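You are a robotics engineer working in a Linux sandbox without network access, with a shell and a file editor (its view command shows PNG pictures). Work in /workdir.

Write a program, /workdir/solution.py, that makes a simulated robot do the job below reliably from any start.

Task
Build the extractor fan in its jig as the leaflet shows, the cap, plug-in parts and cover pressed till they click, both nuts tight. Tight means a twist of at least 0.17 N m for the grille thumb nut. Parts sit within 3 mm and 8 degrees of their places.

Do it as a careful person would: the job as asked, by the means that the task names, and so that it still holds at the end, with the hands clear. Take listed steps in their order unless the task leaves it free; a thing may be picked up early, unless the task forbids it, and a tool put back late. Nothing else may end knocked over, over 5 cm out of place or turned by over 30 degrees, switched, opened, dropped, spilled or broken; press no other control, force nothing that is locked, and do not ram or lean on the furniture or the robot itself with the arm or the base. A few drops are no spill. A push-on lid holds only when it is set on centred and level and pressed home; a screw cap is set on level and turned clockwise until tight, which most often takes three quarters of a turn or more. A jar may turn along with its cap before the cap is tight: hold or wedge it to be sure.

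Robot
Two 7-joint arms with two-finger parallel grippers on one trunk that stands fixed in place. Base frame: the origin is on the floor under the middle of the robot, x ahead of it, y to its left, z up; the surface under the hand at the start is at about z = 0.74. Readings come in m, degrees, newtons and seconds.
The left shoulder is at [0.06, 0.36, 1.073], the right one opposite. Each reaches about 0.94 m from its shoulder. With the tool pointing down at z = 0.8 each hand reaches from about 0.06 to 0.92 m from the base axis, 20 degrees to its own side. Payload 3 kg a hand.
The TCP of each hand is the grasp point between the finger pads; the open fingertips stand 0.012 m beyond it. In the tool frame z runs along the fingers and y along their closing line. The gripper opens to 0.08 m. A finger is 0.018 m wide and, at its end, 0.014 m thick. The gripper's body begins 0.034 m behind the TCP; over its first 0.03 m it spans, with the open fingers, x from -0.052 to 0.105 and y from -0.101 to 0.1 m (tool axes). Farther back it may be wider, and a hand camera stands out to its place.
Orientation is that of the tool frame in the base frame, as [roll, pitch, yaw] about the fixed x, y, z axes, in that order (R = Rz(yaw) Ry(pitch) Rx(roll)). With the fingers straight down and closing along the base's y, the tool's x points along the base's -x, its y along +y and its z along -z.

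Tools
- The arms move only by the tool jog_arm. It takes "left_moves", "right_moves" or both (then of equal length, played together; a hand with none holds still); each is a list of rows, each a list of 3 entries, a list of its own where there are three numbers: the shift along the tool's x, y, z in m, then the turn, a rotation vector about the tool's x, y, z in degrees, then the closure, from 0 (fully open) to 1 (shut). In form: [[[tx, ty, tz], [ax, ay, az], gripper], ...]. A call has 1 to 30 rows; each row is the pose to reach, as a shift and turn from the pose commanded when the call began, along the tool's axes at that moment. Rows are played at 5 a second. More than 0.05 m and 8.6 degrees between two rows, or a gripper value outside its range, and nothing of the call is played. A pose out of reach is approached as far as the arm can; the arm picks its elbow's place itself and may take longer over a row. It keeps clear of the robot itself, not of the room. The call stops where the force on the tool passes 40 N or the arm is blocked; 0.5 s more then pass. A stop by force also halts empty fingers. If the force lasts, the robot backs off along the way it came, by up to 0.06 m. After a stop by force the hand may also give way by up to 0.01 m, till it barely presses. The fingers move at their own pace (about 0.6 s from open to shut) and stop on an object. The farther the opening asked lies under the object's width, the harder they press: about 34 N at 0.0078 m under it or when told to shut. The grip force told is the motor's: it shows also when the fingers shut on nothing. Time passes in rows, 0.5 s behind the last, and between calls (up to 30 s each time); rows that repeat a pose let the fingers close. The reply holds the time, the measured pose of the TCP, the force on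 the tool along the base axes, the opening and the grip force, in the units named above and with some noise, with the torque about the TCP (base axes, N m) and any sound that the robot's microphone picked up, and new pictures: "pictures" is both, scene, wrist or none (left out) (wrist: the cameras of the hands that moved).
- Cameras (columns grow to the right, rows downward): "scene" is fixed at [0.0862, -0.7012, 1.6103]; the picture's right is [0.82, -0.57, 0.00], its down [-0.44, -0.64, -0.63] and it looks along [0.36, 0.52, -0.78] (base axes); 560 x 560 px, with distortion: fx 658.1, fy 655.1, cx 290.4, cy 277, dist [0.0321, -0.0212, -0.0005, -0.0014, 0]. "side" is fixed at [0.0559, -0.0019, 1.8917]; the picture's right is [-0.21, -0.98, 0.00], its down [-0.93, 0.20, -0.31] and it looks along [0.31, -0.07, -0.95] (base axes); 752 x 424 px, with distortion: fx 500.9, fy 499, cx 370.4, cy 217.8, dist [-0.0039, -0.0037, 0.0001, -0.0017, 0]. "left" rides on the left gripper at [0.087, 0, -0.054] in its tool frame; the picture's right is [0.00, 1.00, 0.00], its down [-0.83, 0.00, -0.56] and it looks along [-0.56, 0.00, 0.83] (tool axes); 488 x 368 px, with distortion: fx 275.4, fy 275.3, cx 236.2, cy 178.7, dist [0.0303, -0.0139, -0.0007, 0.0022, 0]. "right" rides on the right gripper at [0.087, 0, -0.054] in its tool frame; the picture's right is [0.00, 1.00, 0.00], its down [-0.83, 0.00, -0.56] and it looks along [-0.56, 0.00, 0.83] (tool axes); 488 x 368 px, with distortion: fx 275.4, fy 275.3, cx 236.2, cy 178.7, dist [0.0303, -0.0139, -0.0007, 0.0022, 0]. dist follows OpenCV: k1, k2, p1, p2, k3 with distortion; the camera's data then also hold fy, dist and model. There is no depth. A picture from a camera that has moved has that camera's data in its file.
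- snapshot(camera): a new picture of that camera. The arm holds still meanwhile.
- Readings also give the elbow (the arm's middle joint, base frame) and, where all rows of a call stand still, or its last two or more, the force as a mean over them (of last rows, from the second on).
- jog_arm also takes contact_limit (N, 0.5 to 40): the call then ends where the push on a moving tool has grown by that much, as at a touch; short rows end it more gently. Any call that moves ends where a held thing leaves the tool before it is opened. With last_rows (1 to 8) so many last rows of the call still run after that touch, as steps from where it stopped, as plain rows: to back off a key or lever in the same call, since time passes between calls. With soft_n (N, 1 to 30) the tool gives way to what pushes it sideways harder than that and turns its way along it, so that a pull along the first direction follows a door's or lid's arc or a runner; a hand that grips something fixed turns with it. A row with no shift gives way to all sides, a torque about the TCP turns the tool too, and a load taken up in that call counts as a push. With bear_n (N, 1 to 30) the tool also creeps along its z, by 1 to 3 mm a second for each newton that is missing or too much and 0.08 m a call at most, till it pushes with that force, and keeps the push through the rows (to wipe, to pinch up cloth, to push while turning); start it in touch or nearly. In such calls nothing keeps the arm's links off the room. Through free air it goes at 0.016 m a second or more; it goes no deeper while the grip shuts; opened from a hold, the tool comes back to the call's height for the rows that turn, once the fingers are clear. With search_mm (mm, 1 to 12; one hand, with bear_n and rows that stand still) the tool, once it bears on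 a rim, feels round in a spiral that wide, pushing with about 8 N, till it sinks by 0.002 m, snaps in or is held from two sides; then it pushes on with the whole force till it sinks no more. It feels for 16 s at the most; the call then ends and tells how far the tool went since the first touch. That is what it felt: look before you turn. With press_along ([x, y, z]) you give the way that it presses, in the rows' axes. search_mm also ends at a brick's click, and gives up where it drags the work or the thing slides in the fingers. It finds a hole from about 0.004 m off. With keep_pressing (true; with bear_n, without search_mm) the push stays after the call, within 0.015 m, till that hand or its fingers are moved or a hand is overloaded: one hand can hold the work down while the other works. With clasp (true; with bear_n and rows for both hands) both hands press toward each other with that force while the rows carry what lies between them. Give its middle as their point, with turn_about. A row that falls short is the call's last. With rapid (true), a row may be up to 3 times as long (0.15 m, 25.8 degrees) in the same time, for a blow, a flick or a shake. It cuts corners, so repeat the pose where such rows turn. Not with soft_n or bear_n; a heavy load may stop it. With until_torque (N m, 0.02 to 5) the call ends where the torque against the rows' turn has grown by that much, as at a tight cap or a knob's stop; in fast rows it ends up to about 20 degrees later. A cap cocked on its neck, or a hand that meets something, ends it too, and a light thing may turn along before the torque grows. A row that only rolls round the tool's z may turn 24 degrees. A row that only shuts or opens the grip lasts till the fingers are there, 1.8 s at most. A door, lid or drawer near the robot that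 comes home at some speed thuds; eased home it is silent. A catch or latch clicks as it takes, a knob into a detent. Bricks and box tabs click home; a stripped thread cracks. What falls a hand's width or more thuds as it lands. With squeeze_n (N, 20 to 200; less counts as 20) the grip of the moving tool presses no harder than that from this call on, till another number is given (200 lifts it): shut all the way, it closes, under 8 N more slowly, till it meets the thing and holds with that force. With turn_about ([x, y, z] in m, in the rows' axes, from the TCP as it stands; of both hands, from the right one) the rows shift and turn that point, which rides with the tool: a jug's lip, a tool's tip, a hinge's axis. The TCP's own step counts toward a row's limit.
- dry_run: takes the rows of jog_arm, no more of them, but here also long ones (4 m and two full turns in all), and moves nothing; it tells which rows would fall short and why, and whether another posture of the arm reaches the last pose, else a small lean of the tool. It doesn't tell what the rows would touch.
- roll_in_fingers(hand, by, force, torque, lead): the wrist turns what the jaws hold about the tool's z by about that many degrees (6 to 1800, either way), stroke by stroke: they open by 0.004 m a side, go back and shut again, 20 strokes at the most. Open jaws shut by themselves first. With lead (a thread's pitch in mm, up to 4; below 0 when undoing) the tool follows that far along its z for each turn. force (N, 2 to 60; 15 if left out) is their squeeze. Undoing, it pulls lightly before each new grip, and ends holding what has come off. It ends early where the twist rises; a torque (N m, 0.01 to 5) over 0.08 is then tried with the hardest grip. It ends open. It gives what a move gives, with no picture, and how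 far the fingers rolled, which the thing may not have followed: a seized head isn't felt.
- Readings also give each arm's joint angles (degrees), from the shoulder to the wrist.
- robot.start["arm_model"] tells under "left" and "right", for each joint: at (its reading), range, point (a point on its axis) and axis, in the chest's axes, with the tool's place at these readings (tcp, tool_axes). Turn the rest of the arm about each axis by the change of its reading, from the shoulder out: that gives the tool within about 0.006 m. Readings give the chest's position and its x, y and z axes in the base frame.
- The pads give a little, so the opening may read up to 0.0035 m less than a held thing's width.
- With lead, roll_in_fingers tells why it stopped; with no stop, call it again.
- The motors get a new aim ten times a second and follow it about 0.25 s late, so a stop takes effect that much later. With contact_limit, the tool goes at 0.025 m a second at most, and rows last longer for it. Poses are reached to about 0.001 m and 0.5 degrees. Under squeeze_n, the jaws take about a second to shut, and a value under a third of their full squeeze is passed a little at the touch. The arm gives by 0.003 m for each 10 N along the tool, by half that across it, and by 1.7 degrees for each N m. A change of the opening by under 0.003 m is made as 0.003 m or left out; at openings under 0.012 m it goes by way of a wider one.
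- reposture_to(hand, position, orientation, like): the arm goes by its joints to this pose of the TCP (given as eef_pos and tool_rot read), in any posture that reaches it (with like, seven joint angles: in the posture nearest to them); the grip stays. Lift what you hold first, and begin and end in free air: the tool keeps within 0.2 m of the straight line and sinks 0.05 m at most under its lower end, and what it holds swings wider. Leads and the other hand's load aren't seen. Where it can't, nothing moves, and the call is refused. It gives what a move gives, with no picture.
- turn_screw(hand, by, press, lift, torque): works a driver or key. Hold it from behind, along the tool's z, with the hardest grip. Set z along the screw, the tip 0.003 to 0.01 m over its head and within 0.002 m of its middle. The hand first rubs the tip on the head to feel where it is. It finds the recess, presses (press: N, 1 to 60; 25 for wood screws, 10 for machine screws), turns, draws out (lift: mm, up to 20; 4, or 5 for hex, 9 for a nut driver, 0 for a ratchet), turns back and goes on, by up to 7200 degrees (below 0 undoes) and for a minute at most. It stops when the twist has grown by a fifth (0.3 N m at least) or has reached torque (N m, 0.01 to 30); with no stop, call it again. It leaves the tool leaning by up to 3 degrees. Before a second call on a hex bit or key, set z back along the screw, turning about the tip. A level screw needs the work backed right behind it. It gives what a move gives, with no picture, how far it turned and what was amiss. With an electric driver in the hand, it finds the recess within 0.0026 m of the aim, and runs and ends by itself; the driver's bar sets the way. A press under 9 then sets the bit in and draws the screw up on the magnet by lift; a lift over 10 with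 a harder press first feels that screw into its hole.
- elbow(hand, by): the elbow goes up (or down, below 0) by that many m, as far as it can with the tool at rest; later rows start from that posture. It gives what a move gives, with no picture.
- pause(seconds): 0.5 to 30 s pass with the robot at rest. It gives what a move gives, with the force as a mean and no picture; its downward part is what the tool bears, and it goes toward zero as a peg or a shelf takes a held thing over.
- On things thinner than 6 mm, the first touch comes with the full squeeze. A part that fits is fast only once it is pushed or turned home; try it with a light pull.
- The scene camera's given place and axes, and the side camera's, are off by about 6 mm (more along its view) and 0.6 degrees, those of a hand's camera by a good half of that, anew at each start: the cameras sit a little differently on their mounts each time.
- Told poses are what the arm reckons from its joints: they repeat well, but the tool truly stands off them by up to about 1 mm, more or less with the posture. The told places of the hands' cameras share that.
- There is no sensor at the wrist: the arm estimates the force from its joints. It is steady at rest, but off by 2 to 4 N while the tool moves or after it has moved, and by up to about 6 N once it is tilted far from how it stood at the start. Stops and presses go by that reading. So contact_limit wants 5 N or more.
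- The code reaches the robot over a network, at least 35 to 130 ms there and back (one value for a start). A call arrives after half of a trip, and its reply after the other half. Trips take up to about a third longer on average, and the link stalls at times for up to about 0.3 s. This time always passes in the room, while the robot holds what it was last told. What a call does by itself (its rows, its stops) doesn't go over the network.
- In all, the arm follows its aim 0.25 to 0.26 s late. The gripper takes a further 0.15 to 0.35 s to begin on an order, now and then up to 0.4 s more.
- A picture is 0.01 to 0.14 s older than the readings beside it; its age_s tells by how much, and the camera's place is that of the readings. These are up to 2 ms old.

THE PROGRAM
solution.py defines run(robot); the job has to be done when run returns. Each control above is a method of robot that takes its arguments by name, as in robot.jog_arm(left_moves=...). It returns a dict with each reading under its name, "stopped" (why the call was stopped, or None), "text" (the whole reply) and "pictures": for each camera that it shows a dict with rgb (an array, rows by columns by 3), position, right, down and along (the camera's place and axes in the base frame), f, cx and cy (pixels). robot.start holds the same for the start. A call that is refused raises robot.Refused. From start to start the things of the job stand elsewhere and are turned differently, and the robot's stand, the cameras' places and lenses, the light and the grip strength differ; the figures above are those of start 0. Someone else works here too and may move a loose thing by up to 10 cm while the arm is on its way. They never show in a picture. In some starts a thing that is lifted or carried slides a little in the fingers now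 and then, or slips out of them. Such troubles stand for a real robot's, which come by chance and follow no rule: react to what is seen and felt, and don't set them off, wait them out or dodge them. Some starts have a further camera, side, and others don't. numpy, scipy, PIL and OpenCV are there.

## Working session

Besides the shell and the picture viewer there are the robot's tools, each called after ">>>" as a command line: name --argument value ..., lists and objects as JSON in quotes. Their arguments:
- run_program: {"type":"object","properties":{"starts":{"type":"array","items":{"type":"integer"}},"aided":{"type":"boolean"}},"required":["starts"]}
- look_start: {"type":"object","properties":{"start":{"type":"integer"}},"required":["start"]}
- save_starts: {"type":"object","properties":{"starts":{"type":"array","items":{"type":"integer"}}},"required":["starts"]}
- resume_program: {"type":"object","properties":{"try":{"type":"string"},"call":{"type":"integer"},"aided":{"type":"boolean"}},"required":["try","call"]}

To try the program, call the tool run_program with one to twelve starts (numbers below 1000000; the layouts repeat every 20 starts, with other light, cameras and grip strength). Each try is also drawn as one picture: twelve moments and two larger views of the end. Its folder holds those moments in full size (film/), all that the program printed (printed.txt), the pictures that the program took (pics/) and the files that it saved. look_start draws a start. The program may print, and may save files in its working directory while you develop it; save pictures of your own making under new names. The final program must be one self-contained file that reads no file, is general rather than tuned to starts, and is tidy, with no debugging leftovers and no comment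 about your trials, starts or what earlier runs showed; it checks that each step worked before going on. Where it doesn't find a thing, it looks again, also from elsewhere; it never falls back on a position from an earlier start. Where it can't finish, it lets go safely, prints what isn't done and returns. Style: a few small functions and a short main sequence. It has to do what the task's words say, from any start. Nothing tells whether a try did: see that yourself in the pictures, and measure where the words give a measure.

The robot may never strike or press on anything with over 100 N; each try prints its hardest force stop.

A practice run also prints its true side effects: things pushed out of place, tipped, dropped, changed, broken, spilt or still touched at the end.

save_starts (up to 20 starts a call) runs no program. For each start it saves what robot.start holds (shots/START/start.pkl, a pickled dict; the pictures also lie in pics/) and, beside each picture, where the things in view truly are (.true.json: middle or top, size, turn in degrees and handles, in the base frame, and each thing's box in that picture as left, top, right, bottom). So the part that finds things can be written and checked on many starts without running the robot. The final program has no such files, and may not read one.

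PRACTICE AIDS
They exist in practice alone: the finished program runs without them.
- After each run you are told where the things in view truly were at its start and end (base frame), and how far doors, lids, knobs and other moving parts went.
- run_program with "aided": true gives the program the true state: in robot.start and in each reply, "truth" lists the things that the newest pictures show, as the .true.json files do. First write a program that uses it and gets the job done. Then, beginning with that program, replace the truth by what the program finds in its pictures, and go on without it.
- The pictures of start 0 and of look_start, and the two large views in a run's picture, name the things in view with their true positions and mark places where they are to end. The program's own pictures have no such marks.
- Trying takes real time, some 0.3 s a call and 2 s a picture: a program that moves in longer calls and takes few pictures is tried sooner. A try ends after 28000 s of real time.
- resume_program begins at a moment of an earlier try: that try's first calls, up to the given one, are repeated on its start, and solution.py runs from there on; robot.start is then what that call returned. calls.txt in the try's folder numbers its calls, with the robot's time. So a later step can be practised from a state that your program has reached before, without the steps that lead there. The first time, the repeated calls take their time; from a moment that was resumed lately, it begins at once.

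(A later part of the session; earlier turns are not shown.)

>>> run_program --starts '[10,11,12,13,14,15,16,17,18,19]' --aided true

```text
start 10: the program ran to its end; ended at 67 s after 49 calls; force stops 0; side effects: none; picture: runs/017_start10/film.png
truly, at the start (base frame, m): fan motor middle [0.519, 0.264, 0.775], turned -55.0 degrees; fan impeller middle [0.408, 0.188, 0.753], turned 135.0 degrees; capacitor middle [0.392, 0.048, 0.753], turned -86.0 degrees; grille spacer middle [0.726, -0.359, 0.755], turned 109.0 degrees; grille spacer middle [0.419, -0.346, 0.755], turned 43.0 degrees; fan grille middle [0.703, 0.303, 0.749], turned 46.0 degrees; shaft cap middle [0.354, 0.069, 0.747], turned 73.0 degrees; timer module middle [0.48, -0.182, 0.748], turned 38.0 degrees; damp sensor middle [0.355, -0.231, 0.748], turned 26.0 degrees; terminal block middle [0.482, -0.374, 0.747], turned 9.0 degrees; wiring cover middle [0.564, -0.239, 0.756], turned 176.0 degrees; grille thumb nut middle [0.396, -0.275, 0.747], turned 30.0 degrees; grille thumb nut middle [0.665, -0.096, 0.747], turned 10.0 degrees; fan housing middle [0.545, 0.0, 0.807], turned -90.0 degrees; extractor fan leaflet middle [0.84, -0.054, 0.873], turned -81.0 degrees
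truly, at the end (base frame, m): fan motor middle [0.519, 0.264, 0.775], turned -55.0 degrees; fan impeller middle [0.408, 0.188, 0.753], turned 135.0 degrees; capacitor middle [0.392, 0.048, 0.753], turned -86.0 degrees; grille spacer middle [0.726, -0.359, 0.755], turned 109.0 degrees; grille spacer middle [0.419, -0.346, 0.755], turned 43.0 degrees; fan grille middle [0.703, 0.303, 0.749], turned 46.0 degrees; shaft cap middle [0.354, 0.069, 0.747], turned 73.0 degrees; timer module middle [0.48, -0.182, 0.748], turned 38.0 degrees; damp sensor middle [0.355, -0.231, 0.748], turned 26.0 degrees; terminal block middle [0.482, -0.374, 0.747], turned 9.0 degrees; wiring cover middle [0.564, -0.239, 0.756], turned 176.0 degrees; grille thumb nut middle [0.396, -0.275, 0.747], turned 30.0 degrees; grille thumb nut middle [0.665, -0.096, 0.747], turned 10.0 degrees

start 11: the program ran to its end; ended at 66 s after 49 calls; force stops 0; side effects: none; picture: runs/017_start11/film.png
truly, at the start (base frame, m): fan motor middle [0.499, 0.196, 0.775], turned -89.0 degrees; fan impeller middle [0.32, -0.01, 0.753], turned -121.0 degrees; capacitor middle [0.4, -0.4, 0.753], turned 100.0 degrees; grille spacer middle [0.591, -0.239, 0.755], turned -58.0 degrees; grille spacer middle [0.362, -0.328, 0.755], turned 68.0 degrees; fan grille middle [0.357, 0.256, 0.749], turned -96.0 degrees; shaft cap middle [0.489, 0.336, 0.747], turned 68.0 degrees; timer module middle [0.427, -0.209, 0.748], turned 40.0 degrees; damp sensor middle [0.47, -0.138, 0.748], turned -20.0 degrees; terminal block middle [0.594, -0.149, 0.747], turned 73.0 degrees; wiring cover middle [0.614, -0.385, 0.756], turned -99.0 degrees; grille thumb nut middle [0.371, -0.136, 0.747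], turned 129.0 degrees; grille thumb nut middle [0.527, -0.19, 0.747], turned 59.0 degrees; fan housing middle [0.495, 0.0, 0.807], turned -90.0 degrees; extractor fan leaflet middle [0.787, -0.071, 0.873], turned -92.0 degrees
truly, at the end (base frame, m): fan motor middle [0.499, 0.196, 0.775], turned -89.0 degrees; fan impeller middle [0.32, -0.01, 0.753], turned -121.0 degrees; capacitor middle [0.4, -0.4, 0.753], turned 100.0 degrees; grille spacer middle [0.591, -0.239, 0.755], turned -58.0 degrees; grille spacer middle [0.362, -0.328, 0.755], turned 68.0 degrees; fan grille middle [0.357, 0.256, 0.749], turned -96.0 degrees; shaft cap middle [0.489, 0.336, 0.747], turned 68.0 degrees; timer module middle [0.427, -0.209, 0.748], turned 40.0 degrees; damp sensor middle [0.47, -0.138, 0.748], turned -20.0 degrees; terminal block middle [0.594, -0.149, 0.747], turned 73.0 degrees; wiring cover middle [0.614, -0.385, 0.756], turned -99.0 degrees; grille thumb nut middle [0.371, -0.136, 0.747], turned 129.0 degrees; grille thumb nut middle [0.527, -0.19, 0.747], turned 59.0 degrees

start 12: the program ran to its end; ended at 70 s after 49 calls; force stops 0; side effects: none; picture: runs/017_start12/film.png
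truly, at the start (base frame, m): fan motor middle [0.457, 0.115, 0.775], turned 130.0 degrees; fan impeller middle [0.454, 0.273, 0.753], turned -109.0 degrees; capacitor middle [0.357, -0.262, 0.753], turned -64.0 degrees; grille spacer middle [0.478, -0.303, 0.755], turned -93.0 degrees; grille spacer middle [0.633, -0.45, 0.755], turned 99.0 degrees; fan grille middle [0.619, 0.243, 0.749], turned 172.0 degrees; shaft cap middle [0.671, -0.018, 0.747], turned -52.0 degrees; timer module middle [0.397, -0.019, 0.748], turned 92.0 degrees; damp sensor middle [0.415, -0.234, 0.748], turned -139.0 degrees; terminal block middle [0.479, -0.238, 0.747], turned 53.0 degrees; wiring cover middle [0.724, -0.268, 0.756], turned -88.0 degrees; grille thumb nut middle [0.552, -0.217, 0.747], turned 116.0 degrees; grille thumb nut middle [0.436, -0.385, 0.747], turned 30.0 degrees; fan housing middle [0.545, -0.05, 0.807], turned -90.0 degrees
truly, at the end (base frame, m): fan motor middle [0.457, 0.115, 0.775], turned 130.0 degrees; fan impeller middle [0.454, 0.273, 0.753], turned -109.0 degrees; capacitor middle [0.357, -0.262, 0.753], turned -64.0 degrees; grille spacer middle [0.478, -0.303, 0.755], turned -93.0 degrees; grille spacer middle [0.633, -0.45, 0.755], turned 99.0 degrees; fan grille middle [0.619, 0.243, 0.749], turned 172.0 degrees; shaft cap middle [0.671, -0.018, 0.747], turned -52.0 degrees; timer module middle [0.397, -0.019, 0.748], turned 92.0 degrees; damp sensor middle [0.415, -0.234, 0.748], turned -139.0 degrees; terminal block middle [0.479, -0.238, 0.747], turned 53.0 degrees; wiring cover middle [0.724, -0.268, 0.756], turned -88.0 degrees; grille thumb nut middle [0.552, -0.217, 0.747], turned 116.0 degrees; grille thumb nut middle [0.436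, -0.385, 0.747], turned 30.0 degrees

start 13: the program ran to its end; ended at 63 s after 49 calls; force stops 0; side effects: none; picture: runs/017_start13/film.png
truly, at the start (base frame, m): fan motor middle [0.548, 0.112, 0.775], turned 54.0 degrees; fan impeller middle [0.421, 0.385, 0.753], turned -145.0 degrees; capacitor middle [0.309, -0.387, 0.753], turned -130.0 degrees; grille spacer middle [0.403, -0.31, 0.755], turned -169.0 degrees; grille spacer middle [0.311, -0.073, 0.755], turned -144.0 degrees; fan grille middle [0.584, 0.301, 0.749], turned -161.0 degrees; shaft cap middle [0.516, 0.193, 0.747], turned -154.0 degrees; timer module middle [0.609, -0.299, 0.748], turned -5.0 degrees; damp sensor middle [0.602, -0.216, 0.748], turned 53.0 degrees; terminal block middle [0.424, -0.221, 0.747], turned -118.0 degrees; wiring cover middle [0.416, -0.39, 0.756], turned -63.0 degrees; grille thumb nut middle [0.557, -0.316, 0.747], turned -4.0 degrees; grille thumb nut middle [0.613, -0.153, 0.747], turned 76.0 degrees; fan housing middle [0.495, -0.05, 0.807], turned -90.0 degrees; extractor fan leaflet middle [0.768, -0.118, 0.873], turned -92.0 degrees
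truly, at the end (base frame, m): fan motor middle [0.548, 0.112, 0.775], turned 54.0 degrees; fan impeller middle [0.421, 0.385, 0.753], turned -145.0 degrees; capacitor middle [0.309, -0.387, 0.753], turned -130.0 degrees; grille spacer middle [0.403, -0.31, 0.755], turned -169.0 degrees; grille spacer middle [0.311, -0.073, 0.755], turned -144.0 degrees; fan grille middle [0.584, 0.301, 0.749], turned -161.0 degrees; shaft cap middle [0.516, 0.193, 0.747], turned -154.0 degrees; timer module middle [0.609, -0.299, 0.748], turned -5.0 degrees; damp sensor middle [0.602, -0.216, 0.748], turned 53.0 degrees; terminal block middle [0.424, -0.221, 0.747], turned -118.0 degrees; wiring cover middle [0.416, -0.39, 0.756], turned -63.0 degrees; grille thumb nut middle [0.557, -0.316, 0.747], turned -4.0 degrees; grille thumb nut middle [0.613, -0.153, 0.747], turned 76.0 degrees

start 14: the program ran to its end; ended at 64 s after 49 calls; force stops 0; side effects: none; picture: runs/017_start14/film.png
truly, at the start (base frame, m): fan motor middle [0.372, 0.18, 0.775], turned 127.0 degrees; fan impeller middle [0.398, 0.35, 0.753], turned 102.0 degrees; capacitor middle [0.612, -0.147, 0.753], turned -6.0 degrees; grille spacer middle [0.75, -0.123, 0.755], turned -168.0 degrees; grille spacer middle [0.589, -0.256, 0.755], turned 162.0 degrees; fan grille middle [0.529, 0.279, 0.749], turned 2.0 degrees; shaft cap middle [0.4, 0.104, 0.747], turned 36.0 degrees; timer module middle [0.685, 0.014, 0.748], turned -68.0 degrees; damp sensor middle [0.743, 0.036, 0.748], turned -84.0 degrees; terminal block middle [0.537, -0.265, 0.747], turned -163.0 degrees; wiring cover middle [0.397, -0.316, 0.756], turned -36.0 degrees; grille thumb nut middle [0.53, -0.092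, 0.747], turned 106.0 degrees; grille thumb nut middle [0.605, -0.105, 0.747], turned -120.0 degrees; fan housing middle [0.545, 0.05, 0.807], turned -90.0 degrees
truly, at the end (base frame, m): fan motor middle [0.372, 0.18, 0.775], turned 127.0 degrees; fan impeller middle [0.398, 0.35, 0.753], turned 102.0 degrees; capacitor middle [0.612, -0.147, 0.753], turned -6.0 degrees; grille spacer middle [0.75, -0.123, 0.755], turned -168.0 degrees; grille spacer middle [0.589, -0.256, 0.755], turned 162.0 degrees; fan grille middle [0.529, 0.279, 0.749], turned 2.0 degrees; shaft cap middle [0.4, 0.104, 0.747], turned 36.0 degrees; timer module middle [0.685, 0.014, 0.748], turned -68.0 degrees; damp sensor middle [0.743, 0.036, 0.748], turned -84.0 degrees; terminal block middle [0.537, -0.265, 0.747], turned -163.0 degrees; wiring cover middle [0.397, -0.316, 0.756], turned -36.0 degrees; grille thumb nut middle [0.53, -0.092, 0.747], turned 106.0 degrees; grille thumb nut middle [0.605, -0.105, 0.747], turned -120.0 degrees

start 15: the program ran to its end; ended at 65 s after 49 calls; force stops 0; side effects: none; picture: runs/017_start15/film.png
truly, at the start (base frame, m): fan motor middle [0.396, -0.104, 0.775], turned 33.0 degrees; fan impeller middle [0.441, 0.283, 0.753], turned -157.0 degrees; capacitor middle [0.407, -0.018, 0.753], turned 22.0 degrees; grille spacer middle [0.365, -0.248, 0.755], turned 8.0 degrees; grille spacer middle [0.411, -0.314, 0.755], turned 23.0 degrees; fan grille middle [0.647, 0.199, 0.749], turned 175.0 degrees; shaft cap middle [0.365, 0.147, 0.747], turned -138.0 degrees; timer module middle [0.626, -0.444, 0.748], turned -175.0 degrees; damp sensor middle [0.673, -0.317, 0.748], turned -133.0 degrees; terminal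 block middle [0.501, -0.231, 0.747], turned -149.0 degrees; wiring cover middle [0.589, -0.269, 0.756], turned 19.0 degrees; grille thumb nut middle [0.683, -0.185, 0.747], turned 148.0 degrees; grille thumb nut middle [0.434, -0.264, 0.747], turned -152.0 degrees; fan housing middle [0.545, -0.05, 0.807], turned -90.0 degrees
truly, at the end (base frame, m): fan motor middle [0.396, -0.104, 0.775], turned 33.0 degrees; fan impeller middle [0.441, 0.283, 0.753], turned -157.0 degrees; capacitor middle [0.407, -0.018, 0.753], turned 22.0 degrees; grille spacer middle [0.365, -0.248, 0.755], turned 8.0 degrees; grille spacer middle [0.411, -0.314, 0.755], turned 23.0 degrees; fan grille middle [0.647, 0.199, 0.749], turned 175.0 degrees; shaft cap middle [0.365, 0.147, 0.747], turned -138.0 degrees; timer module middle [0.626, -0.444, 0.748], turned -175.0 degrees; damp sensor middle [0.673, -0.317, 0.748], turned -133.0 degrees; terminal block middle [0.501, -0.231, 0.747], turned -149.0 degrees; wiring cover middle [0.589, -0.269, 0.756], turned 19.0 degrees; grille thumb nut middle [0.683, -0.185, 0.747], turned 148.0 degrees; grille thumb nut middle [0.434, -0.264, 0.747], turned -152.0 degrees

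start 16: the program ran to its end; ended at 64 s after 49 calls; force stops 0; side effects: none; picture: runs/017_start16/film.png
truly, at the start (base frame, m): fan motor middle [0.496, 0.162, 0.775], turned 9.0 degrees; fan impeller middle [0.594, 0.343, 0.753], turned -6.0 degrees; capacitor middle [0.567, -0.28, 0.753], turned 170.0 degrees; grille spacer middle [0.432, -0.306, 0.755], turned 74.0 degrees; grille spacer middle [0.401, -0.103, 0.755], turned 35.0 degrees; fan grille middle [0.746, 0.379, 0.749], turned 112.0 degrees; shaft cap middle [0.43, 0.088, 0.747], turned 176.0 degrees; timer module middle [0.582, -0.364, 0.748], turned -78.0 degrees; damp sensor middle [0.443, -0.191, 0.748], turned -121.0 degrees; terminal block middle [0.464, -0.103, 0.747], turned 31.0 degrees; wiring cover middle [0.811, -0.353, 0.756], turned 150.0 degrees; grille thumb nut middle [0.707, -0.084, 0.747], turned 137.0 degrees; grille thumb nut middle [0.627, -0.231, 0.747], turned 157.0 degrees; fan housing middle [0.595, 0.0, 0.807], turned -90.0 degrees
truly, at the end (base frame, m): fan motor middle [0.496, 0.162, 0.775], turned 9.0 degrees; fan impeller middle [0.594, 0.343, 0.753], turned -6.0 degrees; capacitor middle [0.567, -0.28, 0.753], turned 170.0 degrees; grille spacer middle [0.432, -0.306, 0.755], turned 74.0 degrees; grille spacer middle [0.401, -0.103, 0.755], turned 35.0 degrees; fan grille middle [0.746, 0.379, 0.749], turned 112.0 degrees; shaft cap middle [0.43, 0.088, 0.747], turned 176.0 degrees; timer module middle [0.582, -0.364, 0.748], turned -78.0 degrees; damp sensor middle [0.443, -0.191, 0.748], turned -121.0 degrees; terminal block middle [0.464, -0.103, 0.747], turned 31.0 degrees; wiring cover middle [0.811, -0.353, 0.756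], turned 150.0 degrees; grille thumb nut middle [0.707, -0.084, 0.747], turned 137.0 degrees; grille thumb nut middle [0.627, -0.231, 0.747], turned 157.0 degrees

start 17: the program ran to its end; ended at 65 s after 49 calls; force stops 0; side effects: none; picture: runs/017_start17/film.png
truly, at the start (base frame, m): fan motor middle [0.663, 0.098, 0.775], turned -39.0 degrees; fan impeller middle [0.434, 0.27, 0.753], turned 167.0 degrees; capacitor middle [0.58, -0.255, 0.753], turned 147.0 degrees; grille spacer middle [0.422, -0.251, 0.755], turned 47.0 degrees; grille spacer middle [0.66, -0.264, 0.755], turned -168.0 degrees; fan grille middle [0.622, 0.274, 0.749], turned 89.0 degrees; shaft cap middle [0.498, 0.127, 0.747], turned 7.0 degrees; timer module middle [0.567, -0.334, 0.748], turned 136.0 degrees; damp sensor middle [0.402, -0.438, 0.748], turned 72.0 degrees; terminal block middle [0.528, -0.447, 0.747], turned -44.0 degrees; wiring cover middle [0.62, -0.435, 0.756], turned -44.0 degrees; grille thumb nut middle [0.356, -0.072, 0.747], turned -14.0 degrees; grille thumb nut middle [0.443, -0.334, 0.747], turned -146.0 degrees; fan housing middle [0.545, -0.05, 0.807], turned -90.0 degrees
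truly, at the end (base frame, m): fan motor middle [0.663, 0.098, 0.775], turned -39.0 degrees; fan impeller middle [0.434, 0.27, 0.753], turned 167.0 degrees; capacitor middle [0.58, -0.255, 0.753], turned 147.0 degrees; grille spacer middle [0.422, -0.251, 0.755], turned 47.0 degrees; grille spacer middle [0.66, -0.264, 0.755], turned -168.0 degrees; fan grille middle [0.622, 0.274, 0.749], turned 89.0 degrees; shaft cap middle [0.498, 0.127, 0.747], turned 7.0 degrees; timer module middle [0.567, -0.334, 0.748], turned 136.0 degrees; damp sensor middle [0.402, -0.438, 0.748], turned 72.0 degrees; terminal block middle [0.528, -0.447, 0.747], turned -44.0 degrees; wiring cover middle [0.62, -0.435, 0.756], turned -44.0 degrees; grille thumb nut middle [0.356, -0.072, 0.747], turned -14.0 degrees; grille thumb nut middle [0.443, -0.334, 0.747], turned -146.0 degrees

start 18: the program ran to its end; ended at 63 s after 49 calls; force stops 0; side effects: none; picture: runs/017_start18/film.png
truly, at the start (base frame, m): fan motor middle [0.426, 0.259, 0.775], turned 114.0 degrees; fan impeller middle [0.374, 0.393, 0.753], turned 59.0 degrees; capacitor middle [0.301, -0.242, 0.753], turned -85.0 degrees; grille spacer middle [0.581, -0.098, 0.755], turned 141.0 degrees; grille spacer middle [0.395, -0.417, 0.755], turned 108.0 degrees; fan grille middle [0.57, 0.425, 0.749], turned 84.0 degrees; shaft cap middle [0.631, 0.226, 0.747], turned 111.0 degrees; timer module middle [0.353, 0.089, 0.748], turned -72.0 degrees; damp sensor middle [0.534, -0.25, 0.748], turned 151.0 degrees; terminal block middle [0.662, -0.112, 0.747], turned -127.0 degrees; wiring cover middle [0.429, -0.336, 0.756], turned -96.0 degrees; grille thumb nut middle [0.629, -0.051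, 0.747], turned -71.0 degrees; grille thumb nut middle [0.353, -0.139, 0.747], turned -84.0 degrees; fan housing middle [0.495, 0.05, 0.807], turned -90.0 degrees; extractor fan leaflet middle [0.806, 0.168, 0.873], turned -101.0 degrees
truly, at the end (base frame, m): fan motor middle [0.426, 0.259, 0.775], turned 114.0 degrees; fan impeller middle [0.374, 0.393, 0.753], turned 59.0 degrees; capacitor middle [0.301, -0.242, 0.753], turned -85.0 degrees; grille spacer middle [0.581, -0.098, 0.755], turned 141.0 degrees; grille spacer middle [0.395, -0.417, 0.755], turned 108.0 degrees; fan grille middle [0.57, 0.425, 0.749], turned 84.0 degrees; shaft cap middle [0.631, 0.226, 0.747], turned 111.0 degrees; timer module middle [0.353, 0.089, 0.748], turned -72.0 degrees; damp sensor middle [0.534, -0.25, 0.748], turned 151.0 degrees; terminal block middle [0.662, -0.112, 0.747], turned -127.0 degrees; wiring cover middle [0.429, -0.336, 0.756], turned -96.0 degrees; grille thumb nut middle [0.629, -0.051, 0.747], turned -71.0 degrees; grille thumb nut middle [0.353, -0.139, 0.747], turned -84.0 degrees

start 19: the program ran to its end; ended at 67 s after 49 calls; force stops 0; side effects: none; picture: runs/017_start19/film.png
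truly, at the start (base frame, m): fan motor middle [0.685, 0.222, 0.775], turned 50.0 degrees; fan impeller middle [0.598, 0.356, 0.753], turned -128.0 degrees; capacitor middle [0.527, -0.193, 0.753], turned 174.0 degrees; grille spacer middle [0.808, -0.079, 0.755], turned -149.0 degrees; grille spacer middle [0.511, -0.12, 0.755], turned 142.0 degrees; fan grille middle [0.808, 0.381, 0.749], turned -9.0 degrees; shaft cap middle [0.458, 0.0, 0.747], turned -55.0 degrees; timer module middle [0.577, -0.33, 0.748], turned -140.0 degrees; damp sensor middle [0.468, -0.363, 0.748], turned -103.0 degrees; terminal block middle [0.582, -0.136, 0.747], turned -166.0 degrees; wiring cover middle [0.707, -0.174, 0.756], turned 27.0 degrees; grille thumb nut middle [0.504, -0.284, 0.747], turned 80.0 degrees; grille thumb nut middle [0.596, -0.391, 0.747], turned -63.0 degrees; fan housing middle [0.645, 0.05, 0.807], turned -90.0 degrees
truly, at the end (base frame, m): fan motor middle [0.685, 0.222, 0.775], turned 50.0 degrees; fan impeller middle [0.598, 0.356, 0.753], turned -128.0 degrees; capacitor middle [0.527, -0.193, 0.753], turned 174.0 degrees; grille spacer middle [0.808, -0.079, 0.755], turned -149.0 degrees; grille spacer middle [0.511, -0.12, 0.755], turned 142.0 degrees; fan grille middle [0.808, 0.381, 0.749], turned -9.0 degrees; shaft cap middle [0.458, 0.0, 0.747], turned -55.0 degrees; timer module middle [0.577, -0.33, 0.748], turned -140.0 degrees; damp sensor middle [0.468, -0.363, 0.748], turned -103.0 degrees; terminal block middle [0.582, -0.136, 0.747], turned -166.0 degrees; wiring cover middle [0.707, -0.174, 0.756], turned 27.0 degrees; grille thumb nut middle [0.504, -0.284, 0.747], turned 80.0 degrees; grille thumb nut middle [0.596, -0.391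, 0.747], turned -63.0 degrees
```

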